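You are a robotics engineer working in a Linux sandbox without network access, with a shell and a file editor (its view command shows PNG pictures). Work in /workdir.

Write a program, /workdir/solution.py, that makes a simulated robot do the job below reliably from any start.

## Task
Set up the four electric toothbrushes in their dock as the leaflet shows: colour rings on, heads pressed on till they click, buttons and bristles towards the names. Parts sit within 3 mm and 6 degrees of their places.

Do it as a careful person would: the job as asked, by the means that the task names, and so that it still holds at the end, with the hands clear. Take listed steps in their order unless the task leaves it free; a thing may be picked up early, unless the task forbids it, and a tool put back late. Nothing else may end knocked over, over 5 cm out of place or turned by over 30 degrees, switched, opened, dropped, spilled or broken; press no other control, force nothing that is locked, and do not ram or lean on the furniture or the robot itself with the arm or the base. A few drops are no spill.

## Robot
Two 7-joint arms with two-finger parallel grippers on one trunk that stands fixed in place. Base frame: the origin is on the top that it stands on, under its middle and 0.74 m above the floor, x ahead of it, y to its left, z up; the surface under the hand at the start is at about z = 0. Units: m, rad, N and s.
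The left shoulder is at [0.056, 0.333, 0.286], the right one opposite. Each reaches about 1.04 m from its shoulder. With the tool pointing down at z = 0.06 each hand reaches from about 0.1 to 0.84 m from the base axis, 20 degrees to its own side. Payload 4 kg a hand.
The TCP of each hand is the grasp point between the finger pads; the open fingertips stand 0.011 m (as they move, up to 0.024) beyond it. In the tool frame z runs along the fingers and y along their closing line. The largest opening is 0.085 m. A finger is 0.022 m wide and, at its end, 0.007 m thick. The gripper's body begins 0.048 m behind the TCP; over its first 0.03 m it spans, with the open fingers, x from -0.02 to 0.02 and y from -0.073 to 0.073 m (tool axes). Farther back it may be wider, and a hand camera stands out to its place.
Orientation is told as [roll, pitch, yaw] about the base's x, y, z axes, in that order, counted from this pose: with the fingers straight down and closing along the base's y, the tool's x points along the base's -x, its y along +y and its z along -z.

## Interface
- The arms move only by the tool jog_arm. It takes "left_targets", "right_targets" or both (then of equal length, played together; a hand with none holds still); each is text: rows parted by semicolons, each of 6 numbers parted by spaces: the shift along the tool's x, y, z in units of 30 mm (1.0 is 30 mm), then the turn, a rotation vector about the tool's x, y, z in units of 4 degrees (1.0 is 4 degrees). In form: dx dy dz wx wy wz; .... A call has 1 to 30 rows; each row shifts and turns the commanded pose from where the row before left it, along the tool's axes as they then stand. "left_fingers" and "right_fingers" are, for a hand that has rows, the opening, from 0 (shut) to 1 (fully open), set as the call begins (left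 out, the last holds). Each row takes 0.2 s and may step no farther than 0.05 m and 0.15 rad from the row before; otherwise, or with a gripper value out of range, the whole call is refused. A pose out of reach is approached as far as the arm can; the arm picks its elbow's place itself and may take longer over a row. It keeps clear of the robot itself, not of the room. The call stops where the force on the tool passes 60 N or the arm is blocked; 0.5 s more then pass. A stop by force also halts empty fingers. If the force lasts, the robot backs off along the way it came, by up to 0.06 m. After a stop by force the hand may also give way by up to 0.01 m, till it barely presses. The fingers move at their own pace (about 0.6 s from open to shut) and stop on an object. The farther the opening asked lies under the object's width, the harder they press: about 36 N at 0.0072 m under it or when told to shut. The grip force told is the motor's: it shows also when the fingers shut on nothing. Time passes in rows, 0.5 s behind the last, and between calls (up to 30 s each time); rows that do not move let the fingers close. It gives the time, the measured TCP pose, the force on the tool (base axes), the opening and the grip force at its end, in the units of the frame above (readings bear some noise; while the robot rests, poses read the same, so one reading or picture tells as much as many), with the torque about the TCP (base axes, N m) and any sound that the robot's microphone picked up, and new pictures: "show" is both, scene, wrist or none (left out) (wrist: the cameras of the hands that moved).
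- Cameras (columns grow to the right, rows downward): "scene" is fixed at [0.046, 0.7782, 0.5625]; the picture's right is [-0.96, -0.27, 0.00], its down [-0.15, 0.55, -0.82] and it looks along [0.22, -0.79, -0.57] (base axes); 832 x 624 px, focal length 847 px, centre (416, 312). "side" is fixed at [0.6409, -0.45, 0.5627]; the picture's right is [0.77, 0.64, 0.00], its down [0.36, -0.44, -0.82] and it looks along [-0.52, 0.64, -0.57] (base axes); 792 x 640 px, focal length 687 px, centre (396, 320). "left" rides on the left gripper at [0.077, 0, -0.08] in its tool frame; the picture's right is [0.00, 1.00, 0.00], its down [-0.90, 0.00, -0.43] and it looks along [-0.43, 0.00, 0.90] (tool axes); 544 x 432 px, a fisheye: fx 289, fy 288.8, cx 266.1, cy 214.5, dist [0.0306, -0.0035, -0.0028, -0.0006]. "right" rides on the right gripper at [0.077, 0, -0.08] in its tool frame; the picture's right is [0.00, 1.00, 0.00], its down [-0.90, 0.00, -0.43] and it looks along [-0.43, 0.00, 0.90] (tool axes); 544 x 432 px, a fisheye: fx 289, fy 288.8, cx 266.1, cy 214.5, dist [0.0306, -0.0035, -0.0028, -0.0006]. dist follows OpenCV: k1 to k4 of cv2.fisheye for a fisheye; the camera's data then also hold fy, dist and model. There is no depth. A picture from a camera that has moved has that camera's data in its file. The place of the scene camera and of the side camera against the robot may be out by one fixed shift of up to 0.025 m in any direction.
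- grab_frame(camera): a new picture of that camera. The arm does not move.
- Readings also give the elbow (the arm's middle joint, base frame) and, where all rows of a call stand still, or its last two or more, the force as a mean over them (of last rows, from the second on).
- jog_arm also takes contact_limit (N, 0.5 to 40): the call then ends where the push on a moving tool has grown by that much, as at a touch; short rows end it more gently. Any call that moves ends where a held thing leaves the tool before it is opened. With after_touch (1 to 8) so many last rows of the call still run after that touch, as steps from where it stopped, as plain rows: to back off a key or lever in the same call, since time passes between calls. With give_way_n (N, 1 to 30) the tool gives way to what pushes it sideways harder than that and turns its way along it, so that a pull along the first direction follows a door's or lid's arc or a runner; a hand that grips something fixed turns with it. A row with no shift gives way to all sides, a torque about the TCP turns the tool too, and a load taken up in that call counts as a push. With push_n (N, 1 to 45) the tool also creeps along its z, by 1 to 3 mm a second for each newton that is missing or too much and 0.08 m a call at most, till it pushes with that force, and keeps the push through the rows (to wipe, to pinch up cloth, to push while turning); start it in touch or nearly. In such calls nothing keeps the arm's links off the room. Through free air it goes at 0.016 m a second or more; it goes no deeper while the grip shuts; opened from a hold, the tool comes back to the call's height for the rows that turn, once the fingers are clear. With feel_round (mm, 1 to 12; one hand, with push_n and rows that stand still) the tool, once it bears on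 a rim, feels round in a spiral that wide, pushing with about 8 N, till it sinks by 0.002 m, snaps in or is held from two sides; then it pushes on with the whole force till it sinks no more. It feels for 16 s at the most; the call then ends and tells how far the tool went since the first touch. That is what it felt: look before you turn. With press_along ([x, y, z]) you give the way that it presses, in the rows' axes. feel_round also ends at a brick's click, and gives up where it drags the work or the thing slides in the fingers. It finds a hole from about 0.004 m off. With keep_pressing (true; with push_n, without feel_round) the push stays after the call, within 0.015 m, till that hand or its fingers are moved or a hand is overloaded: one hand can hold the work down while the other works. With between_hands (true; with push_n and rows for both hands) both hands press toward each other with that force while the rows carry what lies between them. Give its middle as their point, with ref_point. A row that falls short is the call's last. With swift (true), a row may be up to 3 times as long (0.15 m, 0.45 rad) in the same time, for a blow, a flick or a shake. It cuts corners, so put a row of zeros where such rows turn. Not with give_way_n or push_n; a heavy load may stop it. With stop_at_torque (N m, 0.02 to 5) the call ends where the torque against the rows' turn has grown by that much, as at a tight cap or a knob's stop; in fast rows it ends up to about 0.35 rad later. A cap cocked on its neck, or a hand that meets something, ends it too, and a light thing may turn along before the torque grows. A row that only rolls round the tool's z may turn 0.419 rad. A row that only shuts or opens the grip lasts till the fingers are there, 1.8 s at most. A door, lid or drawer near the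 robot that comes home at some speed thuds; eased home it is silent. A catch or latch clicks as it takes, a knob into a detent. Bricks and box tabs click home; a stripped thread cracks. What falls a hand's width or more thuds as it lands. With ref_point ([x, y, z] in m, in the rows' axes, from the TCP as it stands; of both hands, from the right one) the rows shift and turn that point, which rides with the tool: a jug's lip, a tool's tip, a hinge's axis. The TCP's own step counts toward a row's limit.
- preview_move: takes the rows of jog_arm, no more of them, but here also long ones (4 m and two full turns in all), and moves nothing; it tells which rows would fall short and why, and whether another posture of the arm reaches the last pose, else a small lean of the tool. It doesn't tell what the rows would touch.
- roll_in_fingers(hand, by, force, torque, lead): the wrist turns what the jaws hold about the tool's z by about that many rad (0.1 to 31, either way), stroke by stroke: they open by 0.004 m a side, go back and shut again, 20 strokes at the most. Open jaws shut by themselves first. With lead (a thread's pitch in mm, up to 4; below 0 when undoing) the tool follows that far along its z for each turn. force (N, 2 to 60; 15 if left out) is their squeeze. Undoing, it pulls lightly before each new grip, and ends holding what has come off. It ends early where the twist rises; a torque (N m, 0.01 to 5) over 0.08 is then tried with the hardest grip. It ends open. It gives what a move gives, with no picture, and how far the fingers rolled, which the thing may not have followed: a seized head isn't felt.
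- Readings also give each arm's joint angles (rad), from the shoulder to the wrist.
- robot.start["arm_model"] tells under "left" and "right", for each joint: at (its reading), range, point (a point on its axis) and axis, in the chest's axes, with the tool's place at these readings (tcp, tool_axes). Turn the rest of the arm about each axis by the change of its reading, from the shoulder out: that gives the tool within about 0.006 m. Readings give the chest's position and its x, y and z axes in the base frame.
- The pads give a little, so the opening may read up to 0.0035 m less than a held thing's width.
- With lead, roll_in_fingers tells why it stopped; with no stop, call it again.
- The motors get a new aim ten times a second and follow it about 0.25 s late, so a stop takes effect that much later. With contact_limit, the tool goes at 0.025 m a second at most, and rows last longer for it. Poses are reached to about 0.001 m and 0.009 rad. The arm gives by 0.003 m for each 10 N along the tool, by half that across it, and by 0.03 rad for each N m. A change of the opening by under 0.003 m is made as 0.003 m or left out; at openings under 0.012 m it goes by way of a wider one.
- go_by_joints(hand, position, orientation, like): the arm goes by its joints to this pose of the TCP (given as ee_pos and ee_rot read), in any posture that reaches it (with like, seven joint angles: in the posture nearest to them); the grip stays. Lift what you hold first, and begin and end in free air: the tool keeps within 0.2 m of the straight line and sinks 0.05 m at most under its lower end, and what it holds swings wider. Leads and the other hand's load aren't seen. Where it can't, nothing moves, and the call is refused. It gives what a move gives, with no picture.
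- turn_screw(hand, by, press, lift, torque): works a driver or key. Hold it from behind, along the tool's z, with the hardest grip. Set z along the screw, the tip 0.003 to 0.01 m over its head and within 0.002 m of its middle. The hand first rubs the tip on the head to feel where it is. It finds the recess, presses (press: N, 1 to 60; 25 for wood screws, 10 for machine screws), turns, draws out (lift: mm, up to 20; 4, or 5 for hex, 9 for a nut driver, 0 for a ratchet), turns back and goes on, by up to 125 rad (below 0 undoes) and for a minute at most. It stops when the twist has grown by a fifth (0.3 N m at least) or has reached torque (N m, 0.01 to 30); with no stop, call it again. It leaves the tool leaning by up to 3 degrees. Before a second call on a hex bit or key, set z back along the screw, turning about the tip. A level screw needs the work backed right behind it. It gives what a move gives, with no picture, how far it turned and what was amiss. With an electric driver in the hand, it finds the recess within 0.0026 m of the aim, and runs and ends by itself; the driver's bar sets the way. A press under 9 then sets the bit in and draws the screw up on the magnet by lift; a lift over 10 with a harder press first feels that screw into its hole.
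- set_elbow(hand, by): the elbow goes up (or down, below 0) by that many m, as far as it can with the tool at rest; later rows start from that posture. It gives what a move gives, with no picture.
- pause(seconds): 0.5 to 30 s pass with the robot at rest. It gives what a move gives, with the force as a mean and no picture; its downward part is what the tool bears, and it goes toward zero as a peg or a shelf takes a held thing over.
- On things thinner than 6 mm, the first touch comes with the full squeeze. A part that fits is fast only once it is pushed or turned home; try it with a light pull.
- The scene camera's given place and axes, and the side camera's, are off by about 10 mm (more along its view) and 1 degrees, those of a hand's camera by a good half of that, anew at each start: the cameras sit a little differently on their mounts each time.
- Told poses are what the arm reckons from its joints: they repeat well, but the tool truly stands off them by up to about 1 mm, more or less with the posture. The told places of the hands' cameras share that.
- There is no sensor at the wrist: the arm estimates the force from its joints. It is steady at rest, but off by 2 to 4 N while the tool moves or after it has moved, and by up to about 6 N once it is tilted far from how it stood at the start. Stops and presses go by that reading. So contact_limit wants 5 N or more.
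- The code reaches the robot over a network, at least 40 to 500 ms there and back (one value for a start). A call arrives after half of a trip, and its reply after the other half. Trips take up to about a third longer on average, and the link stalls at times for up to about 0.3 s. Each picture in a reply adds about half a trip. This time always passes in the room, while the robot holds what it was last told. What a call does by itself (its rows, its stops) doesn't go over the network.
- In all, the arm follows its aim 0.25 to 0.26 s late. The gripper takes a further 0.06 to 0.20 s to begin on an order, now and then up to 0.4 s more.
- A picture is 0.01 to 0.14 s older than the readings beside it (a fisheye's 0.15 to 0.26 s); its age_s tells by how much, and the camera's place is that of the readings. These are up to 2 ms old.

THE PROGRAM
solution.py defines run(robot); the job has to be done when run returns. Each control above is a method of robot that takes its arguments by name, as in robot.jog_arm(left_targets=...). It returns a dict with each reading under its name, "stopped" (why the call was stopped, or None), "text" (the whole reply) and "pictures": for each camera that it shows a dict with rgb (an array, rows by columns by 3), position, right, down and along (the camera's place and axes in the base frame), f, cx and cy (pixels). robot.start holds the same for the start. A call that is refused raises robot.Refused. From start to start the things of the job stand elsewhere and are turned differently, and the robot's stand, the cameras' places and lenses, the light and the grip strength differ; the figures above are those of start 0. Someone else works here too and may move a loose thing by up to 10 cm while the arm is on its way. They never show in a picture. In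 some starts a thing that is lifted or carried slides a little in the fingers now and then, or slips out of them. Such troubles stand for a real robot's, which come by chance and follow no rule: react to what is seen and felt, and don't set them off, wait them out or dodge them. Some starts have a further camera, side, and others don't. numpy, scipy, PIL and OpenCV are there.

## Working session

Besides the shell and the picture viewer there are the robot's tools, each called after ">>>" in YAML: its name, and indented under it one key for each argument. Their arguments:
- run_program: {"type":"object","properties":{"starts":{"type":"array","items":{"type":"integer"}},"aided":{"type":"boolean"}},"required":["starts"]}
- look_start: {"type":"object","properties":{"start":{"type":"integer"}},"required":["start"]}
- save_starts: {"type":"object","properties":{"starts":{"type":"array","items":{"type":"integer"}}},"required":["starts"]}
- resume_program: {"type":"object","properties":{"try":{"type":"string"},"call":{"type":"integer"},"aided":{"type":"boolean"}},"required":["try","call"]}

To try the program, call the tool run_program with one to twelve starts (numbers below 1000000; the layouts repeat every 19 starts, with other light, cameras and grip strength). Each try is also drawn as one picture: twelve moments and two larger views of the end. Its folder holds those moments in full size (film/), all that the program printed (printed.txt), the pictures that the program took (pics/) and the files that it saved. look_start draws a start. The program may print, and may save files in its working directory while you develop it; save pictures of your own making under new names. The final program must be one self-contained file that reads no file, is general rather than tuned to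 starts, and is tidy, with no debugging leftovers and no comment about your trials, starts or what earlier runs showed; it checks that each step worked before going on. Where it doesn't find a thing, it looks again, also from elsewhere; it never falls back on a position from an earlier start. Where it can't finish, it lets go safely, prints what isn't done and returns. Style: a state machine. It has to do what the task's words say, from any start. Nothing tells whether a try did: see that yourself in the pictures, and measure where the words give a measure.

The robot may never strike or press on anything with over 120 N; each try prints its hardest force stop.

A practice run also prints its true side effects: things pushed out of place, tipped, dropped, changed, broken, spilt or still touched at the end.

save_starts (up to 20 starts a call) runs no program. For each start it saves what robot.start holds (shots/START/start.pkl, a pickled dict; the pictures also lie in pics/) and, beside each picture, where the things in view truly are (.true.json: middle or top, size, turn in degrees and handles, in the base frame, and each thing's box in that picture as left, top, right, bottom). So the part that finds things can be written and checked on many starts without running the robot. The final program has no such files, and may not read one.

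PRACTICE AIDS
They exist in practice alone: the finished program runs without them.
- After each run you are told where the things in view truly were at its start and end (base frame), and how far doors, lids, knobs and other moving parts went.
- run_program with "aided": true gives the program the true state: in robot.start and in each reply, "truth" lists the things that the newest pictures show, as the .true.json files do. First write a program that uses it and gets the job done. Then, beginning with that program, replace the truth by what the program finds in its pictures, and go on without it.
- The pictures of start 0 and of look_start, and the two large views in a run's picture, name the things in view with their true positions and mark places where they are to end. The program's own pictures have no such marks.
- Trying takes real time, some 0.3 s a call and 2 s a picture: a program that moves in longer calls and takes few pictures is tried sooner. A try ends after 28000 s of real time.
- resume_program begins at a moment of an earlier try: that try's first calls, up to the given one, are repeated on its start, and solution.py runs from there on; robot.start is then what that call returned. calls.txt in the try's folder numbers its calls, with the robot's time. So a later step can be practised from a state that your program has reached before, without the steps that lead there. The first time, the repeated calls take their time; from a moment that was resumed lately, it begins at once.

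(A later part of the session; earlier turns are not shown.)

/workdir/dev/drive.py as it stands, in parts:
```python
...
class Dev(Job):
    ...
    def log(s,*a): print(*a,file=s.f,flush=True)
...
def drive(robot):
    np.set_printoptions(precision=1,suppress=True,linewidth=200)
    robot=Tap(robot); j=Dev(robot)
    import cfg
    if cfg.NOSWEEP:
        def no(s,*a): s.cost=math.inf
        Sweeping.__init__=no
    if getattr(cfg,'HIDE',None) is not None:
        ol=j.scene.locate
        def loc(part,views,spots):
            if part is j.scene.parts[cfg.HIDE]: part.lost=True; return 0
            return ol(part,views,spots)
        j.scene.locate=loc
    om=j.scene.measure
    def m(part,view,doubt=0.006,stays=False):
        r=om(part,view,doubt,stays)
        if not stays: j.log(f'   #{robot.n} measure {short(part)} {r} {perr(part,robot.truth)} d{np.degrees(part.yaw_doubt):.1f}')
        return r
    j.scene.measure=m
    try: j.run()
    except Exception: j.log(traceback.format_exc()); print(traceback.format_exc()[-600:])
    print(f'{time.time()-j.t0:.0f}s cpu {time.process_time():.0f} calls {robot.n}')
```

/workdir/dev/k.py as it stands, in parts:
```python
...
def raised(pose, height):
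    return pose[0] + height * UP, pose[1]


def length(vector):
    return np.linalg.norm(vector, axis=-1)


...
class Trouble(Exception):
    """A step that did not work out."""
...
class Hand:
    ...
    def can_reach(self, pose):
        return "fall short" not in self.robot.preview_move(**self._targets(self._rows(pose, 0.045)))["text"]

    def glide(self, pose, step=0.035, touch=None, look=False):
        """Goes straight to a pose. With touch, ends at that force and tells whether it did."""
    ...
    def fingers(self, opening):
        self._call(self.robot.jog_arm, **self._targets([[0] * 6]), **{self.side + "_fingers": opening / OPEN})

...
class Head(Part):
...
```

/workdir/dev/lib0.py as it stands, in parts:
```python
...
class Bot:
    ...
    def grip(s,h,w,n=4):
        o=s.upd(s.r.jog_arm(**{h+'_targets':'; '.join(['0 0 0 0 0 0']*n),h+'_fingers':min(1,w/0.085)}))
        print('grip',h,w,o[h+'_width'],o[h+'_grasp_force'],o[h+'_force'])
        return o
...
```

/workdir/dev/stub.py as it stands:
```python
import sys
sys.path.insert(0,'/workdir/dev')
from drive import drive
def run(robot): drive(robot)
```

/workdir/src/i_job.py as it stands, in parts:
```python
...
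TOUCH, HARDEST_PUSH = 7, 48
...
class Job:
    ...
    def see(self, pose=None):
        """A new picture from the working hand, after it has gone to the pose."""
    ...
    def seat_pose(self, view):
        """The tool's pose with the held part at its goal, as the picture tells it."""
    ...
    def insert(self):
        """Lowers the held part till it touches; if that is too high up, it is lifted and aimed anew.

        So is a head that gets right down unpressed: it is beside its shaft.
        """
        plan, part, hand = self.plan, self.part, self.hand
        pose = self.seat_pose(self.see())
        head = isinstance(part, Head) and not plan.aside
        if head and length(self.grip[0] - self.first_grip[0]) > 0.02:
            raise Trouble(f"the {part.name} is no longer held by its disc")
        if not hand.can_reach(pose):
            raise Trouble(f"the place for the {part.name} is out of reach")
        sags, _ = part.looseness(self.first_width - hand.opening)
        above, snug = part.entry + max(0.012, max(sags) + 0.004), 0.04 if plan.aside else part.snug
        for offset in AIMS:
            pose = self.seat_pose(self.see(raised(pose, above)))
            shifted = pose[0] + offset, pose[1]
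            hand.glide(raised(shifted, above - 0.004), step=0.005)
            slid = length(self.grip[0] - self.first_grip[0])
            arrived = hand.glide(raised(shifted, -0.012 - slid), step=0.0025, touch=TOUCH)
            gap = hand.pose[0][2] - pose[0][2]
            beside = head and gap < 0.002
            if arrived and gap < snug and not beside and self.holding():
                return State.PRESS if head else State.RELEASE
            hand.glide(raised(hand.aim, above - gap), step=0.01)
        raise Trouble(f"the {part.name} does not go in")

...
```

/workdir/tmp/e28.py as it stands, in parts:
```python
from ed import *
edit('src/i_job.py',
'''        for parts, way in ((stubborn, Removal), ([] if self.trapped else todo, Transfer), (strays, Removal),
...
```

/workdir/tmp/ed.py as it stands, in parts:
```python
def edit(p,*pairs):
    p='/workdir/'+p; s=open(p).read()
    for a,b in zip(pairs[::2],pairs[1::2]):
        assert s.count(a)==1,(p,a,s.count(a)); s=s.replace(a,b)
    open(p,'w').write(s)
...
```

```bash
cd /workdir; cat -n src/h_scene.py | sed -n 330,634p
```

```text
   330	        if self._gone(holder_outline, self.holder, views):
   331	            self.holder = find_holder(views, self.cover()) or self.holder
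   332	
   333	    def _gone(self, outline, pose, views):
   334	        fit = Fit(outline, pose, views, FLAT, 3, self.cover())
   335	        return fit.support < 0.35 and fit.shown > 30
   336	
   337	    def observe(self, view):
   338	        """Marks the parts as lost that the picture should show but does not; tells whether all are there."""
   339	        missing = [part for part in self.parts if not part.lost and part is not self.held and self._absent(part, view)]
   340	        for part in missing:
   341	            part.lost = True
   342	        return not missing
   343	
   344	    def _colours(self, part, view):
   345	        """How well the colours at the part's place match its own, from 0 to 1; NaN where that is not in plain view."""
   346	        cover = self.cover(part, self.parts[part.slot]) if self.seated(part) else self.cover(part)
   347	        positions = part.pose[0] + grid([-0.003, 0, 0.003], [-0.003, 0, 0.003], [0])
   348	        total, shown = part.resemblance([view], positions, part.pose[1], part.upright, cover, alone=False)
   349	        return (total / shown).max() if shown.min() > 0.7 else math.nan
   350	
   351	    def _absent(self, part, view):
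   352	        """Whether the part's place is in plain view without its colours; glare may bleach those, so edges count too.
   353	
   354	        A handle is there if its ring or its head is.
   355	        """
   356	        if length(part.pose[0] - view.place) > 0.45:
   357	            return False
   358	        if isinstance(part, Handle) and self.seated(part):
   359	            if any(self.seated(top) and self._colours(top, view) > 0.4 for top in self.parts[part.slot + 4::4]):
   360	                return False
   361	            if self._askew(part, view):
   362	                return True
   363	        faded = self._colours(part, view) < 0.12
   364	        return faded and (isinstance(part, Ring) or self.fit(part, [view], 0.006).support < 0.5)
   365	
   366	    def _askew(self, handle, view):
   367	        """Whether a handle that is taken to stand plumb in its socket is seen to lean in it."""
   368	        def fit(lean):
   369	            spread = (0.001,) * 3 + (0.003 + length(lean) / 4,) * 2 + (1e-4,)
   370	            return Fit(handle_outline, (handle.pose[0], turn(lean) @ handle.pose[1]), [view], spread, 5, cover)
   371	
   372	        cover = Space(self.cover(*self.parts[handle.slot::4]), self.columns())
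   373	        plumb = fit(0 * UP)
   374	        if plumb.support > 0.45 or plumb.shown < 60:
   375	            return False
   376	        best = max(map(fit, LEANS), key=lambda each: each.strength)
   377	        return best.support > 0.45 and best.strength > 1.5 * plumb.strength and best.pose[1][2, 2] < 0.995
   378	
   379	    # ---- goals
   380	
   381	    def whim(self, shape):
   382	        """Random costs that grow with the setbacks since the last progress, so that no failed plan is kept to."""
   383	        return min(self.setbacks, 3) * RANDOM.uniform(size=shape)
   384	
   385	    def goal(self, part):
   386	        """Where the part belongs: rings and heads go by their handle as it stands."""
   387	        socket = compose(self.dock, (SOCKETS[part.slot], np.eye(3)))
   388	        if not part.seat:
   389	            return socket
   390	        handle = self.parts[part.slot].pose or socket
   391	        top = handle[0] + part.seat * handle[1][:, 2]
   392	        return np.append(top[:2], socket[0][2] + part.seat), socket[1]
   393	
   394	    def seated(self, part):
   395	        if part.lost or not part.plumb:
   396	            return False
   397	        miss = part.pose[0] - self.goal(part)[0]
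   398	        return length(miss[:2]) < 0.009 and abs(miss[2]) < part.snug
   399	
   400	    def riders(self, part):
   401	        """The parts that sit on a handle, wherever it is."""
   402	        tops = [top for top in self.parts[part.slot + 4::4] if not (part.seat or top.lost)]
   403	        return [top for top in tops if from_segment(top.pose[0], *part.capsules(part.pose)[-1][:2]) < 0.009]
   404	
   405	    def twist(self, part):
   406	        return abs(wrap(yaw_of(part.pose[1]) - yaw_of(self.dock[1]))) if part.twists.any() else 0.0
   407	
   408	    def done(self, part):
   409	        if not self.seated(part):
   410	            return False
   411	        if isinstance(part, Handle):
   412	            square = not part.worth_a_look and part.yaw_doubt < 1 and self.twist(part) < math.radians(3.5)
   413	            return square or self.seated(self.parts[4 + part.slot]) and not part.moved_laden
   414	        return isinstance(part, Ring) or part.home
   415	
   416	    def undone(self):
   417	        return [part for part in self.parts if not self.done(part)]
   418	
   419	    def due(self):
   420	        """The parts whose turn it is: all handles first, then all rings, then all heads.
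   421	
   422	        A part that has been tried too often is left out, and so is what would go on top of it.
   423	        """
   424	        undone = self.undone()
   425	        left = [top for part in undone if part.tries >= MOST_TRIES for top in self.parts[self.parts.index(part)::4]]
   426	        open_ = [part for part in undone if part not in left]
   427	        return [part for part in open_ if type(part) is type(open_[0])]
   428	
   429	    def blocked(self, part):
   430	        """Whether another part is in the way down to the part's goal."""
   431	        others = self.others(*self.parts[part.slot::4])
   432	        column = self.goal(part)[0] + on_axis(*np.arange(0.005, 0.2, 0.005))
   433	        return bool(others.capsules) and others.distance(column).min() < part.radius
   434	
   435	    def strays(self):
   436	        """The parts that are on the dock but not in their seats."""
   437	        return [part for part in self.parts if not (part.lost or self.seated(part)) and part.pose[0][2] < SHOULDER / 2
   438	                and self.ground(np.array(part.capsules(part.pose)[0][:2])).max() >= DOCK_TOP]
   439	
   440	    def free_spot(self):
   441	        """A clear place on the table, handy for both arms."""
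   442	        spots = CELLS[self.table][::5]
   443	        clear = Space(self.columns(), self.room, self.slabs(), self.others()).distance(spots + 0.05 * UP)
   444	        cost = length(spots - WORKPLACE) - 5 * np.minimum(clear, 0.12) + 0.03 * self.whim(len(spots))
   445	        return spots[cost.argmin()], np.eye(3)
   446	
   447	    def blind(self, tools, target, *but):
   448	        """Whether the camera of a hand at each of the tool poses fails to see the target."""
   449	        eyes, axes = compose(tools, (CAMERA_PLACE, CAMERA_AXES))
   450	        across, down, ahead = np.moveaxis(apply(inverse(axes), target - eyes), -1, 0)
   451	        hidden = Space(self.columns(), self.others(*but)).hides(target, eyes.reshape(-1, 3)).reshape(down.shape)
   452	        return hidden | (np.abs(down + 0.1 * ahead) > 0.7 * ahead) | (np.abs(across) > ahead)
   453	
   454	
   455	# ---------------------------------------------------------------- planning
   456	
   457	class Station:
   458	    """Tool poses at which a hand is to work: for each its cost, its way up, and the posture at the top of that.
   459	
   460	    The way up is plumb, or else along one of the slants.
   461	    """
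   462	
   463	    def __init__(self, hand, poses, wanted, foot, space, spheres, slants=()):
   464	        self.cost, self.lift = np.full(wanted.shape, np.inf), np.zeros(wanted.shape + (3,))
   465	        self.top = np.zeros(wanted.shape + (7,))
   466	        rises = {max(CRUISE - foot, LEAST_RISE): 0}
   467	        rises.setdefault(LEAST_RISE, 2)
   468	        for rise, extra in rises.items():
   469	            for way in (UP, *slants):
   470	                open_ = np.argwhere(wanted & (self.cost > extra + 3))
   471	                cost, top = hand.chain.stations(*(each[tuple(open_.T)] for each in poses), rise * way, space, spheres)
   472	                cost += extra + 0.5 * (way is not UP)
   473	                better = cost < self.cost[tuple(open_.T)]
   474	                index = tuple(open_[better].T)
   475	                self.cost[index], self.top[index], self.lift[index] = cost[better], top[better], rise * way
   476	
   477	
   478	class Reach:
   479	    """The ways for a hand to come down on a part; a grip is the tool's pose in the part's frame."""
   480	
   481	    leeway = 0.0
   482	
   483	    def __init__(self, scene, hand, part, opening, grips, costs):
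   484	        self.hand, self.part, self.opening, self.grips = hand, part, opening, grips
   485	        self.origin, self.lying = part.pose, not part.upright
   486	        self.tools, self.spheres = compose(part.pose, grips), hand_spheres(opening, self.leeway)
   487	        overhung = part.middle[2] < 0.02 and camera_mast().distance(part.middle + 0.06 * UP) < 0.05
   488	        self.station = Station(hand, self.tools, np.isfinite(costs), part.pose[0][2], scene.obstacles(hand, part),
   489	                               self.spheres, WAYS_UP[1:] if overhung else ())
   490	        self.costs = costs + self.station.cost + 2 * scene.blind(raised(self.tools, 0.05), part.middle, part)
   491	        self.costs += hand.resting + scene.whim(costs.shape)
   492	
   493	    def adopt(self, costs):
   494	        """Decides on the cheapest of the grips."""
   495	        best = np.unravel_index(costs.argmin(), costs.shape)
   496	        self.cost, self.grip = costs[best], (self.grips[0][best], self.grips[1][best])
   497	        self.top, self.lift = self.station.top[best], self.station.lift[best]
   498	        return best
   499	
   500	    def pick(self, height=0.0):
   501	        """The tool's pose at the part as it is now seen, or that high on the way up from there.
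   502	
   503	        How a lying part is rolled makes no difference, nor which way round a ring stands on its edge.
   504	        """
   505	        position, axes = self.part.pose
   506	        if isinstance(self.part, Ring) and axes[:, 2] @ self.origin[1][:, 2] < 0:
   507	            position, axes = position + RING_HEIGHT * axes[:, 2], axes @ about_y(math.pi)
   508	        axes = axes @ about_z(-self.lying * yaw_of(self.origin[1].T @ axes))
   509	        return compose((position + height * self.lift / self.lift[2], axes), self.grip)
   510	
   511	
   512	class Transfer(Reach):
   513	    """The best way for a hand to take a part and bring it to its goal, turned by one of the allowed twists.
   514	
   515	    A lying head is only stood up on the table, from where it can be taken squarely.
   516	    """
   517	
   518	    def __init__(self, scene, hand, part, anyhow=False):
   519	        opening = part.opening if part.upright else max(part.opening, 0.032)
   520	        super().__init__(scene, hand, part, opening, *part.grips(anyhow))
   521	        self.aside, self.flat = self.lying and isinstance(part, Head), False
   522	        self.goal = scene.free_spot() if self.aside else scene.goal(part)
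   523	        self.twists = np.zeros(len(YAWS)) if self.lying or part.yaw_doubt > 1 else part.twists
   524	        self.roll = self.lying * math.atan2(part.pose[1][2, 1], part.pose[1][2, 0])
   525	        costs = self.costs
   526	        if anyhow:
   527	            self.set_aside(scene)
   528	        else:
   529	            handle, steps = scene.parts[part.slot], np.arange(len(YAWS))
   530	            costs = costs[:, None] + self.twists[steps - steps[:, None]][..., None]
   531	            tools = compose(self.end(0.0), self.grips)
   532	            wanted = np.isfinite(costs).any(0) & (self.aside or not scene.blocked(part))
   533	            place = Station(hand, tools, wanted, self.goal[0][2], scene.obstacles(hand, part, handle), self.spheres)
   534	            costs = (costs + place.cost + 2 * scene.blind(raised(tools, 0.03), self.goal[0], part, handle)).min(1)
   535	        self.adopt(costs)
   536	
   537	    def set_aside(self, scene):
   538	        """Makes the goal a free spot, where the part is to stand or lie as it did where it was taken."""
   539	        self.aside, self.flat = True, self.lying
   540	        self.goal, self.twists = scene.free_spot(), RANDOM.uniform(size=len(YAWS))
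   541	
   542	    def end(self, twist):
   543	        """The part's pose at the goal."""
   544	        pose = self.goal[0], self.goal[1] @ about_z(twist - self.roll)
   545	        if not self.flat:
   546	            return pose
   547	        axes = self.origin[1]
   548	        foot = -self.part.balance * axes[:, 2] * (1, 1, 0) - self.part.lowest((np.zeros(3), axes)) * UP
   549	        return compose(pose, (foot, axes))
   550	
   551	
   552	class Removal(Transfer):
   553	    """The best way for a hand to take a part anyhow and set it aside."""
   554	
   555	    def __init__(self, scene, hand, part):
   556	        super().__init__(scene, hand, part, anyhow=True)
   557	
   558	
   559	class Sweeping(Reach):
   560	    """The best way for a hand to push a low part into the open, with its shut fingers just over the ground.
   561	
   562	    The hand goes by touch, so it may pass closer to things.
   563	    """
   564	
   565	    leeway = 0.0025
   566	
   567	    def __init__(self, scene, hand, part):
   568	        space = scene.obstacles(hand, part)
   569	        starts, strokes, worth = self._strokes(scene, part, space)
   570	        index = RANDOM.choice(np.append(np.flatnonzero(np.isfinite(worth)), 0), 15000)
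   571	        yaw, lean, spin = RANDOM.uniform(size=(3, len(index))) * [[2 * math.pi], [1.15], [2 * math.pi]]
   572	        axes, strokes = tool_axes(yaw, lean) @ about_z(spin), strokes[index]
   573	        positions = starts[index] + np.outer(np.abs(axes[:, 2, :2]) @ (0.011, 0.007), UP) - FINGERTIP * axes[..., 2]
   574	        askew = np.abs(apply(inverse(axes), unit(strokes))[:, :2]).min(1)
   575	        costs = worth[index] + 2.0 * lean + 2.0 * askew
   576	        for share, solid in ((0, part.solid(part.pose)), (0, space), (1, space), (0.66, space), (0.33, space)):
   577	            open_ = np.isfinite(costs)
   578	            room = solid.hand_room((positions + share * strokes)[open_], axes[open_], hand_spheres(0, self.leeway))
   579	            costs[open_] += np.where(room > 0, 0, np.inf)
   580	        costs[np.isfinite(costs).cumsum() > 600] = np.inf
   581	        super().__init__(scene, hand, part, 0.0, compose(undo(part.pose), (positions, axes)), costs)
   582	        self.stroke = strokes[self.adopt(self.costs)]
   583	
   584	    @staticmethod
   585	    def _strokes(scene, part, space):
   586	        """Where the fingertips may start, how they go from there, and the cost of where that leaves the part."""
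   587	        heading, far = grid(YAWS, (0.025, 0.05, 0.08)).T
   588	        along = scene.dock[1][:, 0] if part.upright else part.pose[1][:, 2]
   589	        ways = about_z(heading + math.atan2(along[1], along[0]))[..., 0]
   590	        behind = np.arange(0.015, 0.14, 0.003)
   591	        clear = part.solid(part.pose).distance(part.middle - behind[:, None, None] * ways) > 0.018
   592	        starts = part.middle - behind[clear.argmax(0), None] * ways
   593	        starts[:, 2] = scene.ground(starts) + 0.004
   594	        body, shifts = part.spheres(part.pose), np.linspace(0, far, 9)[..., None] * ways
   595	        gaps = Space(space, scene.columns()).distance(body[:, :3] + shifts[..., None, :]) - body[:, 3] + 0.004
   596	        ends = part.middle + shifts[-1]
   597	        free = (gaps > np.minimum(gaps[0], 0) - 0.003).all((0, 2)) & scene.table[cell_of(ends)]
   598	        free &= gaps[-1].min(1) > np.minimum(gaps[0].min(1), 0.03) - 0.002
   599	        free &= (starts[:, 2] < part.middle[2] + 0.002) & (part.span < 0.02 or not part.upright)
   600	        cost = 2 * np.exp(-gaps[-1].min(1) / 0.03) + 8 * np.exp(-gaps[-1] / 0.04).mean(1) + 5 * length(ends - WORKPLACE)
   601	        cost += 0 if part.upright else np.abs(np.sin(2 * heading))
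   602	        return starts, (far + 0.008)[:, None] * ways, np.where(free, cost, np.inf)
   603	
   604	
   605	class Vantage:
   606	    """The best posture for a hand's camera to see a point from; merit rates the eye's places from 0 to 1."""
   607	
   608	    def __init__(self, scene, hand, target, merit, cover):
   609	        self.hand = hand
   610	        yaw, away, height, pitch = grid(YAWS, (0.11, 0.17, 0.23, 0.38), (0.33, 0.38, 0.46), (-0.3, 0, 0.3)).T
   611	        axes = tool_axes(yaw, pitch)
   612	        eyes = target * (1, 1, 0) - away[:, None] * about_z(yaw)[..., 0] + height[:, None] * UP
   613	        cost, postures = hand.chain.stations(eyes - axes @ CAMERA_PLACE, axes, 0 * UP, scene.obstacles(hand),
   614	                                             hand_spheres(OPEN))
   615	        askew = length(unit(target - eyes) - axes @ CAMERA_AXES[:, 2])
   616	        cost += 8 * height + 4 * (away > 0.3) + 2 * (eyes[:, 0] < 0.05) + 6 * askew ** 2 - 7 * merit(eyes)
   617	        cost += 8 * Space(cover, scene.columns()).hides(target, eyes)
   618	        cost += 0.1 * np.abs(postures - hand.joints).sum(1) + hand.resting + 0.5 * scene.whim(cost.shape)
   619	        self.cost, self.posture = cost.min(), postures[cost.argmin()]
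   620	
   621	
   622	class Tamping:
   623	    """The best way for a hand to push on the top of a head with its shut fingers."""
   624	
   625	    def __init__(self, scene, hand, head):
   626	        self.hand, self.part = hand, head
   627	        yaw, pitch = grid(YAWS, STEEP_PITCHES[:5] / 1.5).T
   628	        axes = tool_axes(yaw, pitch)
   629	        grips = HEAD_LENGTH * UP - FINGERTIP * axes[..., 2], axes
   630	        station = Station(hand, compose(scene.goal(head), grips), np.full(len(yaw), True), CRUISE,
   631	                          scene.obstacles(hand, head), hand_spheres(0))
   632	        cost = station.cost + 8 * np.abs(pitch) + hand.resting + scene.whim(pitch.shape)
   633	        best = cost.argmin()
   634	        self.cost, self.top, self.grip = cost[best], station.top[best], (grips[0][best], axes[best])
```

```bash
cd /workdir; ls runs | tail -8; ls runs/040* | head -30; cat tmp/sum.sh tmp/lg.sh tmp/ed.py; cat tmp/n8.py; cat dev/harness.py
```

```text
040_start140
040_start141
040_start142
040_start143
040_start144
041_start134
042_start134
043_start134
runs/040_start133:
calls.txt
film
film.png
pics
printed.txt
solution.py

runs/040_start134:
calls.txt
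film
film.png
pics
printed.txt
solution.py

runs/040_start135:
calls.txt
film
film.png
pics
printed.txt
solution.py

runs/040_start136:
calls.txt
film
film.png
pics
printed.txt
#!/bin/bash
# sum.sh RUN FROM TO : compact log
/workdir/tmp/lg.sh $1 ${2:-0} ${3:-9999} | W=400 awk '{ if ($2=="SEARCH" && $4!="TROUBLE") {o=$1" "$2" "$3; for(i=4;i<=NF;i++) if (index($i,$3)==1 || index($i,"LOST")) o=o" "$i; print o} else if ($2=="SURVEY"||$2=="INSPECT"||$2=="VERIFY") printf "%s %s %s; ",$1,$2,$3; else if ($2=="CHOOSE") {if (NF>3) printf "%s %s %s c%s p%s %s; ",$1,$3,$4,$6,$8,($12=="True"?"ASIDE":"")} else if ($4=="TROUBLE") print substr($0,1,90); else if ($2=="SWEEP") print; else if ($2=="RELEASE") print "REL",$4; else if ($2=="INSERT") printf "gap %s; ",$5; else if ($2=="PRESS"||$2=="TAMP") printf "%s %s; ",$2,$5}'
#!/bin/bash
# lg.sh RUN FROM TO [v]
awk -v a=$2 -v b=$3 '{match($0,/#[0-9]+/); n=substr($0,RSTART+1,RLENGTH-1)+0; if(n>=a&&n<=b)print}' /workdir/runs/$1/log.txt | if [ -z "$4" ]; then grep -v "^   #"; else cat; fi | sed 's/ \[[0-9]*s cpu[0-9.]*\]//' | cut -c1-${W:-150}
def edit(p,*pairs):
    p='/workdir/'+p; s=open(p).read()
    for a,b in zip(pairs[::2],pairs[1::2]):
        assert s.count(a)==1,(p,a,s.count(a)); s=s.replace(a,b)
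    open(p,'w').write(s)
def between(p,a,b,new):
    p='/workdir/'+p; s=open(p).read(); i=s.index(a); j=s.index(b,i) if b else len(s); open(p,'w').write(s[:i]+new+s[j:])
from n6 import *
np.set_printoptions(precision=1,suppress=True,linewidth=200)
R='/workdir/runs/040_start134/pics/'
def rec(n,w): return dict(side='left',pic=json.load(open(R+f'{n:03d}_left.json')),file=R+f'{n:03d}_left.png',width=w,mount=(np.zeros(3),np.eye(3)))
h=FH(rec(24,0.085)); sight_fingers([view(rec(n,0.085),h) for n in (24,25,29,31,32,34)]); print(h.mount[0]*1000)
class J(Job):
    def __init__(s): pass
first=(np.array([0,0,0.085]),np.array([[0,-1,0],[-1,0,0],[0,0,-1.0]]).T@about_z(math.pi))
print(first[1]@FRONT)
for n,w in ((326,.0131),(328,.0115),(330,.0115),(334,.0115),(338,.0115),(343,.0115),(347,.0115),(351,.0115),(355,.0115),(422,.0131),(424,.0135),(426,.0135),(430,.0135)):
    v=view(rec(n,w),h); j=J(); j.hand=h; j.part=Head(2); j.grip=j.first_grip=first; j.first_width=0.0131; j.plan=type('P',(),dict(lying=False))
    j.check_held(v); print(n,j.grip[0]*1000,np.degrees(turn_of(first[1].T@j.grip[1])))
import pickle, time, copy
class Tap:
    """Logs calls and replies (dev only)."""
    def __init__(s,robot):
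        s._r=robot; s.start=robot.start; s.Refused=robot.Refused; s.truth=robot.start.get('truth'); s._f=open('tap.pkl','wb'); s.n=0; s.spent={}
        s._put('start',{},robot.start)
    def _put(s,name,kw,o):
        if isinstance(o,dict):
            o=dict(o); o['pictures']={c:{k:v for k,v in p.items() if k!='rgb'} for c,p in o.get('pictures',{}).items()}
        pickle.dump((s.n,name,kw,o),s._f); s._f.flush()
    def __getattr__(s,name):
        def f(**kw):
            s.n+=1; t=time.time()
            try: o=getattr(s._r,name)(**kw)
            except s._r.Refused as e: s._put(name,kw,str(e)); raise
            k=name+('+pic' if o.get('pictures') else ''); a=s.spent.setdefault(k,[0,0]); a[0]+=1; a[1]=round(a[1]+time.time()-t,1)
            if o.get('pictures') and 'truth' in o: s.truth=o['truth']
            s._put(name,kw,o); return o
        return f
```

```bash
cd /workdir; cat runs/040_start134/printed.txt; head -c 1500 runs/040_start134/calls.txt; echo; awk '$1+0>=318 && $1+0<=372' runs/040_start134/calls.txt | cut -c1-220; ls runs/04[123]_start134; tail -5 runs/043_start134/printed.txt
```

```text
Trouble in GRASP: something is not where it was
All four toothbrushes are set up.
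1 0.9 s jog_arm
2 1.7 s jog_arm
3 6.1 s go_by_joints
4 10.5 s go_by_joints
5 14.0 s go_by_joints
6 15.0 s jog_arm
7 19.3 s jog_arm
8 26.6 s go_by_joints
9 27.6 s jog_arm
10 30.3 s go_by_joints
11 31.3 s jog_arm
12 35.7 s jog_arm
13 40.0 s jog_arm
14 43.6 s go_by_joints
15 47.2 s go_by_joints
16 53.8 s go_by_joints
17 54.8 s jog_arm
18 59.1 s jog_arm
19 66.3 s go_by_joints
20 67.4 s jog_arm
21 70.1 s go_by_joints
22 71.1 s jog_arm
23 75.7 s jog_arm
24 80.0 s jog_arm
25 117.5 s go_by_joints
26 118.5 s jog_arm
27 124.9 s go_by_joints
28 125.9 s jog_arm
29 129.4 s go_by_joints
30 130.4 s jog_arm
31 134.6 s go_by_joints
32 137.5 s go_by_joints
33 141.3 s go_by_joints
34 145.0 s go_by_joints
35 146.1 s jog_arm
36 153.9 s go_by_joints
37 161.5 s go_by_joints
38 162.8 s jog_arm
39 163.8 s jog_arm
40 164.1 s preview_move
41 166.1 s jog_arm
42 167.1 s jog_arm
43 171.4 s jog_arm
44 172.4 s jog_arm
45 173.4 s jog_arm
46 174.7 s jog_arm
47 176.1 s jog_arm
48 178.5 s jog_arm
49 185.8 s go_by_joints
50 192.8 s go_by_joints
51 193.8 s jog_arm
52 194.1 s preview_move
53 196.3 s jog_arm
54 198.1 s jog_arm
55 201.2 s jog_arm
56 202.2 s jog_arm
57 203.2 s jog_arm
58 205.1 s jog_arm
59 211.4 s go_by_joints
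60 212.2 s jog_arm
61 213.2 s jog_arm
62 213.5 s preview_move
63 215.5 s jog_arm
64 216.5 s jog_arm
65 220.7 s jog_arm
66 221.7 s jog_arm
67 222.8 s jog_arm
68 224.5 s jog_arm
69 225.9 s jog_arm
70 228.4 s jog_arm
71 233.7 s go_by_joints
72 234.7 s jog_arm
73 235.1 s preview_move
74 237.3 s jog
318 716.3 s jog_arm
319 718.0 s jog_arm
320 719.6 s jog_arm
321 721.4 s jog_arm
322 723.0 s jog_arm
323 724.6 s jog_arm
324 726.3 s jog_arm
325 727.9 s jog_arm
326 729.5 s jog_arm
327 731.1 s jog_arm
328 732.7 s jog_arm
329 734.4 s jog_arm
330 735.6 s jog_arm
331 737.2 s jog_arm
332 738.3 s jog_arm
333 740.1 s jog_arm
334 746.6 s go_by_joints
335 747.5 s jog_arm
336 748.5 s jog_arm
337 748.7 s preview_move
338 750.9 s jog_arm
339 751.9 s jog_arm
340 754.1 s jog_arm
341 755.2 s jog_arm
342 756.2 s jog_arm
343 757.4 s jog_arm
344 758.8 s jog_arm
345 761.1 s jog_arm
346 767.0 s go_by_joints
347 768.1 s jog_arm
348 768.6 s preview_move
349 770.2 s jog_arm
350 771.4 s jog_arm
351 773.9 s jog_arm
352 775.5 s jog_arm
353 777.2 s jog_arm
354 778.8 s jog_arm
355 780.5 s jog_arm
356 782.1 s jog_arm
357 783.8 s jog_arm
358 785.4 s jog_arm
359 787.0 s jog_arm
360 788.6 s jog_arm
361 790.3 s jog_arm
362 791.3 s jog_arm
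363 792.3 s jog_arm
364 793.5 s jog_arm
365 795.3 s jog_arm
366 801.1 s go_by_joints
367 801.9 s jog_arm
368 803.0 s jog_arm
369 803.3 s preview_move
370 805.5 s jog_arm
371 806.5 s jog_arm
372 808.7 s jog_arm
runs/041_start134:
calls.txt
film
film.png
pics
printed.txt
solution.py

runs/042_start134:
calls.txt
film
film.png
pics
printed.txt
solution.py

runs/043_start134:
calls.txt
film
film.png
pics
printed.txt
solution.py
{'left_ee_pos': [0.0909, 0.127, 0.3468], 'left_ee_rot': [0.019, 0.0, 1.73], 'left_width': 0.0132, 'left_grasp_force': 41.7}
[([0.269, 0.157, 0.207], -172.0, 0), ([0.09, 0.13, 0.299], -171.0, 0), ([0.211, 0.148, 0.206], 173.0, 0), ([0.151, 0.137, 0.211], -172.0, 1)]
```

```bash
cd /workdir/tmp; cat > o1.py <<'EOF'
from ed import *
edit('src/i_job.py',
'''        So is a head that gets right down unpressed: it is beside its shaft.
        """
        plan, part, hand = self.plan, self.part, self.hand
        pose = self.seat_pose(self.see())
        head = isinstance(part, Head) and not plan.aside
        if head and length(self.grip[0] - self.first_grip[0]) > 0.02:
            raise Trouble(f"the {part.name} is no longer held by its disc")
        if not hand.can_reach(pose):
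''',
'''        So is a head that gets right down unpressed: it is beside its shaft. A head goes on only while the fingers
        still hold its disc squarely, as that alone sets the way its bristles face.
        """
        plan, part, hand = self.plan, self.part, self.hand
        pose = self.seat_pose(self.see())
        head = isinstance(part, Head) and not plan.aside
        if not hand.can_reach(pose):
''',
'''            slid = length(self.grip[0] - self.first_grip[0])
            arrived = hand.glide(raised(shifted, -0.012 - slid), step=0.0025, touch=TOUCH)
''',
'''            slid = length(self.grip[0] - self.first_grip[0])
            if head and (slid > 0.02 or abs(hand.opening - self.first_width) > 0.00025):
                raise Trouble(f"the {part.name} has shifted in the fingers")
            arrived = hand.glide(raised(shifted, -0.012 - max(slid, -min(sags))), step=0.0025, touch=TOUCH)
''')
EOF
python o1.py; cd ..; sed -n 400,427p src/i_job.py; ls runs/*/tap.pkl | wc -l; ls runs/*/tap.pkl | tail -50 | tr '\n' ' '
```

```text
    def insert(self):
        """Lowers the held part till it touches; if that is too high up, it is lifted and aimed anew.

        So is a head that gets right down unpressed: it is beside its shaft. A head goes on only while the fingers
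        still hold its disc squarely, as that alone sets the way its bristles face.
        """
        plan, part, hand = self.plan, self.part, self.hand
        pose = self.seat_pose(self.see())
        head = isinstance(part, Head) and not plan.aside
        if not hand.can_reach(pose):
            raise Trouble(f"the place for the {part.name} is out of reach")
        sags, _ = part.looseness(self.first_width - hand.opening)
        above, snug = part.entry + max(0.012, max(sags) + 0.004), 0.04 if plan.aside else part.snug
        for offset in AIMS:
            pose = self.seat_pose(self.see(raised(pose, above)))
            shifted = pose[0] + offset, pose[1]
            hand.glide(raised(shifted, above - 0.004), step=0.005)
            slid = length(self.grip[0] - self.first_grip[0])
            if head and (slid > 0.02 or abs(hand.opening - self.first_width) > 0.00025):
                raise Trouble(f"the {part.name} has shifted in the fingers")
            arrived = hand.glide(raised(shifted, -0.012 - max(slid, -min(sags))), step=0.0025, touch=TOUCH)
            gap = hand.pose[0][2] - pose[0][2]
            beside = head and gap < 0.002
            if arrived and gap < snug and not beside and self.holding():
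                return State.PRESS if head else State.RELEASE
            hand.glide(raised(hand.aim, above - gap), step=0.01)
        raise Trouble(f"the {part.name} does not go in")

77
runs/014_start43/tap.pkl runs/014_start44/tap.pkl runs/014_start47/tap.pkl runs/015_start44/tap.pkl runs/015_start45/tap.pkl runs/015_start46/tap.pkl runs/015_start48/tap.pkl runs/015_start49/tap.pkl runs/015_start50/tap.pkl runs/015_start51/tap.pkl runs/015_start52/tap.pkl runs/016_start45/tap.pkl runs/016_start51/tap.pkl runs/016_start53/tap.pkl runs/016_start54/tap.pkl runs/016_start55/tap.pkl runs/016_start56/tap.pkl runs/016_start60/tap.pkl runs/016_start61/tap.pkl runs/016_start62/tap.pkl runs/016_start63/tap.pkl runs/017_start64/tap.pkl runs/017_start65/tap.pkl runs/017_start66/tap.pkl runs/017_start67/tap.pkl runs/017_start68/tap.pkl runs/017_start69/tap.pkl runs/019_start65/tap.pkl runs/020_start65/tap.pkl runs/024_start71/tap.pkl runs/024_start72/tap.pkl runs/024_start73/tap.pkl runs/024_start74/tap.pkl runs/024_start75/tap.pkl runs/024_start76/tap.pkl runs/028_start77/tap.pkl runs/028_start78/tap.pkl runs/028_start79/tap.pkl runs/028_start80/tap.pkl runs/028_start81/tap.pkl runs/029_start100/tap.pkl runs/029_start96/tap.pkl runs/032_start82/tap.pkl runs/032_start83/tap.pkl runs/032_start86/tap.pkl runs/035_start127/tap.pkl runs/036_start130/tap.pkl runs/037_start130/tap.pkl runs/038_start128/tap.pkl runs/039_start128/tap.pkl 
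```

```bash
cd /workdir/tmp; cat > o2.py <<'EOF'
import pickle,glob,collections,numpy as np
def load(f):
    out=[]
    with open(f,'rb') as h:
        while True:
            try: out.append(pickle.load(h))
            except Exception: break
    return out
firsts=collections.Counter(); devs=collections.Counter(); devp=collections.Counter()
for f in sorted(glob.glob('../runs/0[123]*/tap.pkl')):
    L=load(f); cur=None
    for n,name,kw,o in L:
        if not isinstance(o,dict) or name=='preview_move': continue
        fk=[k for k in kw if k.endswith('_fingers')]
        if fk:
            if cur: 
                devs[round(cur['d']*1e4)]+=1; devp[round(cur['p']*1e4)]+=1
                if cur['d']>0.00015 or cur['p']>0.00025: print(f,cur)
            cur=None
            side=fk[0].split('_')[0]
            w=o[side+'_width']
            if kw[fk[0]]==0 and 0.0120<w<0.0150 and o[side+'_ee_pos'][2]>0.06:
                cur=dict(n=n,side=side,w=w,d=0,p=0,touched=False); firsts[round(w*1e4)]+=1
        elif cur:
            w=o[cur['side']+'_width']
            if w<0.004: cur=None; continue
            if not cur['touched']: cur['d']=max(cur['d'],abs(w-cur['w']))
            cur['p']=max(cur['p'],abs(w-cur['w']))
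            if o.get('stopped') and n>cur['n']+3: cur['touched']=True
print(sorted(firsts.items())); print(sorted(devs.items())); print(sorted(devp.items()))
EOF
python o2.py
```

```text
../runs/020_start65/tap.pkl {'n': 64, 'side': 'left', 'w': 0.0131, 'd': 0.00040000000000000105, 'p': 0.00040000000000000105, 'touched': True}
../runs/028_start79/tap.pkl {'n': 518, 'side': 'left', 'w': 0.0137, 'd': 0, 'p': 0.0005000000000000004, 'touched': True}
[(127, 1), (128, 1), (131, 40), (132, 74), (133, 50), (137, 1)]
[(0, 163), (4, 1)]
[(0, 162), (4, 1), (5, 1)]
```

```bash
cd /workdir/tmp; sed -i "s/if cur\['d'\]>0.00015 or cur\['p'\]>0.00025:/if cur['d']>0.00015 or cur['p']>0.00025 or not 0.0130<cur['w']<0.0134:/" o2.py; python o2.py; W=200 ./lg.sh 028_start79 495 560 v; W=200 ./lg.sh 020_start65 50 110 v
```

```text
../runs/014_start42/tap.pkl {'n': 440, 'side': 'right', 'w': 0.0128, 'd': 0, 'p': 0, 'touched': True}
../runs/019_start65/tap.pkl {'n': 62, 'side': 'left', 'w': 0.0127, 'd': 0, 'p': 0, 'touched': True}
../runs/020_start65/tap.pkl {'n': 64, 'side': 'left', 'w': 0.0131, 'd': 0.00040000000000000105, 'p': 0.00040000000000000105, 'touched': True}
../runs/028_start79/tap.pkl {'n': 518, 'side': 'left', 'w': 0.0137, 'd': 0, 'p': 0.0005000000000000004, 'touched': True}
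[(127, 1), (128, 1), (131, 40), (132, 74), (133, 50), (137, 1)]
[(0, 163), (4, 1)]
[(0, 162), (4, 1), (5, 1)]
   #498 held (1,-1,1,-1°) grip [-6.3  0.3 30.2]
   #500 held (1,-1,1,-1°) grip [-6.7  0.3 30.3]
#497-502 INSERT He1 gap 14.6 F [-0.2  2.6  3.9]
#502-505 RELEASE He1 (1,-3,1,-1°)
#505-505 CHOOSE He2 left cost 4.3 pitch 0 rise 0.20 aside False
   #511 measure He2 True (1,1,1,-1°) d0.0
   #513 measure He2 True (1,1,1,-1°) d0.0
   #516 measure He2 True (1,1,0,-1°) d0.0
   #520 held (1,0,1,0°) grip [-1.3 -1.2 86.3]
#505-520 GRASP He2 
#520-521 CARRY He2 
   #522 held (-0,1,-4,3°) grip [-3.3 -1.1 91. ]
   #524 held (1,1,-1,-3°,tilt2/1) grip [-1.9 -1.2 87.7]
#521-526 INSERT He2 gap 12.4 F [1.2 0.5 0.5]
#526-538 PRESS He2 home True
#538-541 RELEASE He2 (-0,2,-1,-3°)
#541-541 CHOOSE He3 left cost 0.4 pitch 0 rise 0.20 aside False
   #544 measure He3 True (0,-0,0,-6°) d0.0
   #546 measure He3 True (1,0,0,-3°) d0.0
   #549 measure He3 True (0,0,0,-1°) d0.0
   #553 held (1,1,-1,0°) grip [ 0.1  1.5 85.4]
#541-553 GRASP He3 
#553-554 CARRY He3 
   #555 held (1,0,-0,-0°) grip [ 0.   1.5 85.6]
   #557 held (1,-0,0,2°) grip [ 0.3  1.5 85.3]
#554-559 INSERT He3 gap 11.9 F [ 3.7  0.4 -1.7]
#559-570 PRESS He3 home True
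#52-52 CHOOSE He1 left cost 4.5 pitch 29L rise 0.17 aside True
   #57 measure He1 True (-2,-0,6,177°,tilt93/89) d0.0
   #59 measure He1 True (-2,0,5,179°,tilt93/86) d0.0
   #62 measure He1 True (-4,5,-1,92°,tilt93/98) d0.0
   #66 held (-3,6,0,90°,tilt93/98) grip [-15.6  -0.1  14.4]
#52-66 GRASP He1 
#66-68 CARRY He1 
   #69 held (-12,-7,2,92°,tilt93/98) grip [-22.8  -1.1  10.1]
   #71 held (-12,-6,1,91°,tilt93/98) grip [-22.3  -1.3  10.6]
#68-73 INSERT He1 gap -8.5 F [ 2.1 -1.6 -0.9]
#73-76 RELEASE He1 (-11,-6,10,88°,tilt85/98)
#76-76 CHOOSE He1 
#76-79 SEARCH He1 Ha0(-1,0,-0,0°) Ha1(0,-1,2,-6°,tilt91/91) Ha2(-0,1,0,0°) Ha3(-0,1,0,-1°) Ri0(0,-1,-0) Ri1(1,-1,-0,tilt180/0) Ri2(1,-1,-0) Ri3(-0,0,-0) He0(2,-3,1,6°,tilt73/70) He1(-0,-1,0,98°,tilt85
#79-79 CHOOSE Ha1 left cost 4.2 pitch 0L rise 0.20 aside None
   #82 measure Ha1 True (-0,-1,1,-6°,tilt91/91) dinf
   #84 measure Ha1 True (-0,-0,2,-6°,tilt91/91) dinf
#79-86 DRAG Ha1 TROUBLE the white handle was not felt
#86-89 RECOVER Ha1 
#89-89 CHOOSE Ha1 
#89-92 SEARCH Ha1 Ha0(-1,0,-0,0°) Ha1(-7,-5,2,-5°,tilt91/90) Ha2(-0,1,0,0°) Ha3(-0,1,0,-1°) Ri0(0,-1,-0) Ri1(1,-1,-0,tilt180/0) Ri2(1,-1,-0) Ri3(-0,0,-0) He0(2,-3,1,6°,tilt73/70) He1(-0,-1,0,98°,tilt8
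#92-92 CHOOSE Ha1 right cost 8.8 pitch 35L rise 0.20 aside False
   #98 measure Ha1 True (-2,-2,1,-4°,tilt91/89) dinf
   #100 measure Ha1 True (-2,-3,1,-5°,tilt91/91) dinf
   #103 measure Ha1 True (-3,-3,2,-5°,tilt91/91) dinf
   #107 held (-3,-4,2,-6°,tilt91/91) grip [-48.5   0.5  49.9]
#92-107 GRASP Ha1 
#107-109 CARRY Ha1 
   #110 held (1,-3,-4,76°) grip [-48.5   0.6  49.9]
#109-114 INSERT Ha1 gap -4.0 F [-1.3 -2.5  3.7]
```

```bash
cd /workdir; for r in 035_start127 032_start82 032_start83 032_start86 028_start77; do echo $r; grep -E "RELEASE (Ri|He)" runs/$r/log.txt | cut -c1-50 | tr '\n' ';'; echo; done
cat >> dev/drive.py <<'EOF'
_gr=Head.gripped
def _gripped(p):
    import cfg
    _gr(p); j=JOB[0]; kind=getattr(cfg,'SHIFT',{}).pop(p.slot,None) if p.upright else None
    if kind=='deep':
        h=j.hand; h.fingers(0.026); h.glide(raised(h.aim,-0.037),step=0.01); h.fingers(0); j.log(f'#{j.tap.n} SABOTAGE deep {h.opening}')
    elif kind=='wide': j.first_width-=0.0005; j.log(f'#{j.tap.n} SABOTAGE wide')
Head.gripped=_gripped
JOB=[None]
EOF
sed -i 's/robot=Tap(robot); j=Dev(robot)/robot=Tap(robot); j=JOB[0]=Dev(robot)/' dev/drive.py
cat > dev/cfg.py <<'EOF'
SEED=0; RESUME=1; STOP=0; NOSWEEP=0; HIDE=None
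SHIFT={0:'deep',1:'wide',2:'deep',3:'wide'}
def drops(rng):
    return []
def sabotage(rng):
    return [(int(4*k+rng.integers(4)),str(rng.choice(['CARRY','CARRY','CARRY','INSERT']))) for k in range(3)]
EOF
cat src/*.py > dev/k.py; cp dev/stub.py solution.py
```

```text
035_start127
#49-52 RELEASE Ri0 (-0,-0,-0) [5s cpu0.3];#73-76 RELEASE Ri3 (-1,-1,-0) [4s cpu0.1];#107-110 RELEASE Ri1 (1,-1,-0) [3s cpu0.1];#142-145 RELEASE He0 (-0,1,-1,1°) [4s cpu0.1];#175-178 RELEASE He1 (-0,1,-0,-0°) [6s cpu0.1];#204-207 RELEASE He2 (-1,1,-0,-0°) [5s cpu0.1];#250-253 RELEASE He3 (1,1,6,0°,tilt93/94) [3s cpu0;#274-277 RELEASE He3 (1,0,-0,-178°,tilt93/91) [3s ;#301-304 RELEASE He3 (2,-1,1,-1°) [4s cpu0.1];#332-335 RELEASE He3 (-1,-1,-1,1°) [4s cpu0.1];
032_start82
#139-142 RELEASE Ri0 (-0,1,-1) [5s cpu0.1];#160-163 RELEASE Ri1 (-0,2,-1) [5s cpu0.1];#181-184 RELEASE Ri2 (-0,1,-1) [6s cpu0.1];#202-205 RELEASE Ri3 (-1,2,-1) [6s cpu0.1];#234-237 RELEASE He0 (-1,1,-0,-1°) [7s cpu0.1];#263-266 RELEASE He1 (-1,1,-0,0°) [8s cpu0.1];#291-294 RELEASE He2 (-1,1,-2,-2°) [10s cpu0.1];#320-323 RELEASE He3 (-1,1,-1,1°) [7s cpu0.1];
032_start83
#278-281 RELEASE Ri0 (-2,1,-1) [5s cpu0.1];#300-303 RELEASE Ri1 (0,0,-1) [5s cpu0.1];#321-324 RELEASE Ri2 (-2,1,-1) [5s cpu0.1];#342-345 RELEASE Ri3 (-1,0,-1) [5s cpu0.2];#396-399 RELEASE He0 (0,-0,-1,3°) [5s cpu0.1];#428-431 RELEASE He1 (-0,0,-1,1°,tilt2/0) [4s cpu0;#460-463 RELEASE He2 (0,0,-1,3°,tilt2/0) [4s cpu0.;#490-493 RELEASE He3 (-2,1,-2,3°) [6s cpu0.1];
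032_start86
#149-152 RELEASE Ri0 (1,0,-0) [5s cpu0.1];#170-173 RELEASE Ri1 (0,-1,-0) [5s cpu0.2];#194-197 RELEASE Ri2 (2,0,-1) [4s cpu0.1];#218-221 RELEASE Ri3 (0,-3,-1) [5s cpu0.1];#253-256 RELEASE He0 (0,1,-1,1°) [7s cpu0.1];#281-284 RELEASE He1 (0,0,-2,-1°) [6s cpu0.1];#313-316 RELEASE He2 (0,0,-1,2°) [9s cpu0.1];#351-354 RELEASE He3 (1,-0,-0,-1°) [8s cpu0.1];
028_start77
#228-231 RELEASE Ri0 (1,-1,-0) [5s cpu0.1];#249-252 RELEASE Ri1 (2,-1,-0) [5s cpu0.1];#273-276 RELEASE Ri2 (0,0,-0) [4s cpu0.1];#319-322 RELEASE Ri3 (-0,-0,-0) [4s cpu0.1];#355-358 RELEASE He0 (-0,0,0,0°) [6s cpu0.1];#388-391 RELEASE He1 (-0,0,-1,-0°) [5s cpu0.1];#442-445 RELEASE He3 (-1,1,-1,-1°) [5s cpu0.1];#505-508 RELEASE He2 (1,1,6,94°,tilt90/89) [4s cpu;#529-532 RELEASE He2 (-1,-2,7,91°,tilt90/90) [4s c;#553-556 RELEASE He2 (0,0,6,93°,tilt90/89) [4s cpu;#577-580 RELEASE He2 (-1,-2,7,90°,tilt90/91) [4s c;#601-604 RELEASE He2 (-0,1,7,92°,tilt90/91) [4s cp;#625-628 RELEASE He2 (-0,1,7,92°,tilt90/90) [4s cp;
```

>>> resume_program:
  try: "032_start82"
  call: 205
  aided: true

```text
start 82: the program ran to its end; ended at 1409 s after 312 calls; force stops 0; side effects: none; picture: runs/044_start82/film.png
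truly, at the start (base frame, m): toothbrush dock middle [0.34, -0.245, 0.017], turned -5.0 degrees; black toothbrush handle middle [0.07, -0.205, 0.085], turned -48.0 degrees; red brush ring middle [0.627, -0.555, 0.004], turned 86.0 degrees; white toothbrush handle middle [0.177, -0.137, 0.085], turned -81.0 degrees; purple brush ring middle [0.305, -0.457, 0.004], turned 141.0 degrees; pink toothbrush handle middle [0.131, -0.195, 0.085], turned 18.0 degrees; yellow brush ring middle [0.388, -0.47, 0.004], turned -143.0 degrees; green toothbrush handle middle [0.072, -0.057, 0.085], turned -25.0 degrees; blue brush ring middle [0.563, -0.338, 0.004], turned -145.0 degrees; fresh brush head middle [0.452, -0.427, 0.05], turned -22.0 degrees; fresh brush head middle [0.489, -0.442, 0.05], turned -22.0 degrees; fresh brush head middle [0.527, -0.456, 0.05], turned -22.0 degrees; fresh brush head middle [0.564, -0.471, 0.05], turned -22.0 degrees; leaflet middle [0.566, -0.069, 0.133], turned -56.0 degrees; brush head holder middle [0.509, -0.447, 0.014], turned -22.0 degrees
truly, at the end (base frame, m): toothbrush dock middle [0.34, -0.245, 0.017], turned -5.0 degrees; black toothbrush handle middle [0.251, -0.229, 0.105], turned -6.0 degrees; red brush ring middle [0.252, -0.229, 0.164], turned -117.0 degrees; white toothbrush handle middle [0.312, -0.234, 0.105], turned -4.0 degrees; purple brush ring middle [0.312, -0.233, 0.164], turned -151.0 degrees; pink toothbrush handle middle [0.372, -0.239, 0.105], turned -6.0 degrees; yellow brush ring middle [0.372, -0.238, 0.164], turned -86.0 degrees; green toothbrush handle middle [0.431, -0.244, 0.105], turned -7.0 degrees; blue brush ring middle [0.431, -0.244, 0.164], turned -134.0 degrees; fresh brush head middle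 [0.371, -0.241, 0.208], turned -4.0 degrees; fresh brush head middle [0.251, -0.231, 0.207], turned -3.0 degrees; fresh brush head middle [0.431, -0.246, 0.208], turned -5.0 degrees; fresh brush head middle [0.312, -0.236, 0.207], turned -6.0 degrees
#69 Trouble in INSERT: the head of the black brush has shifted in the fingers
#129 Trouble in INSERT: the head of the white brush has shifted in the fingers
#195 Trouble in CARRY: the head of the pink brush cannot be put down as it is held
#258 Trouble in INSERT: the head of the green brush has shifted in the fingers
All four toothbrushes are set up.
1287s cpu 379 calls 312
```

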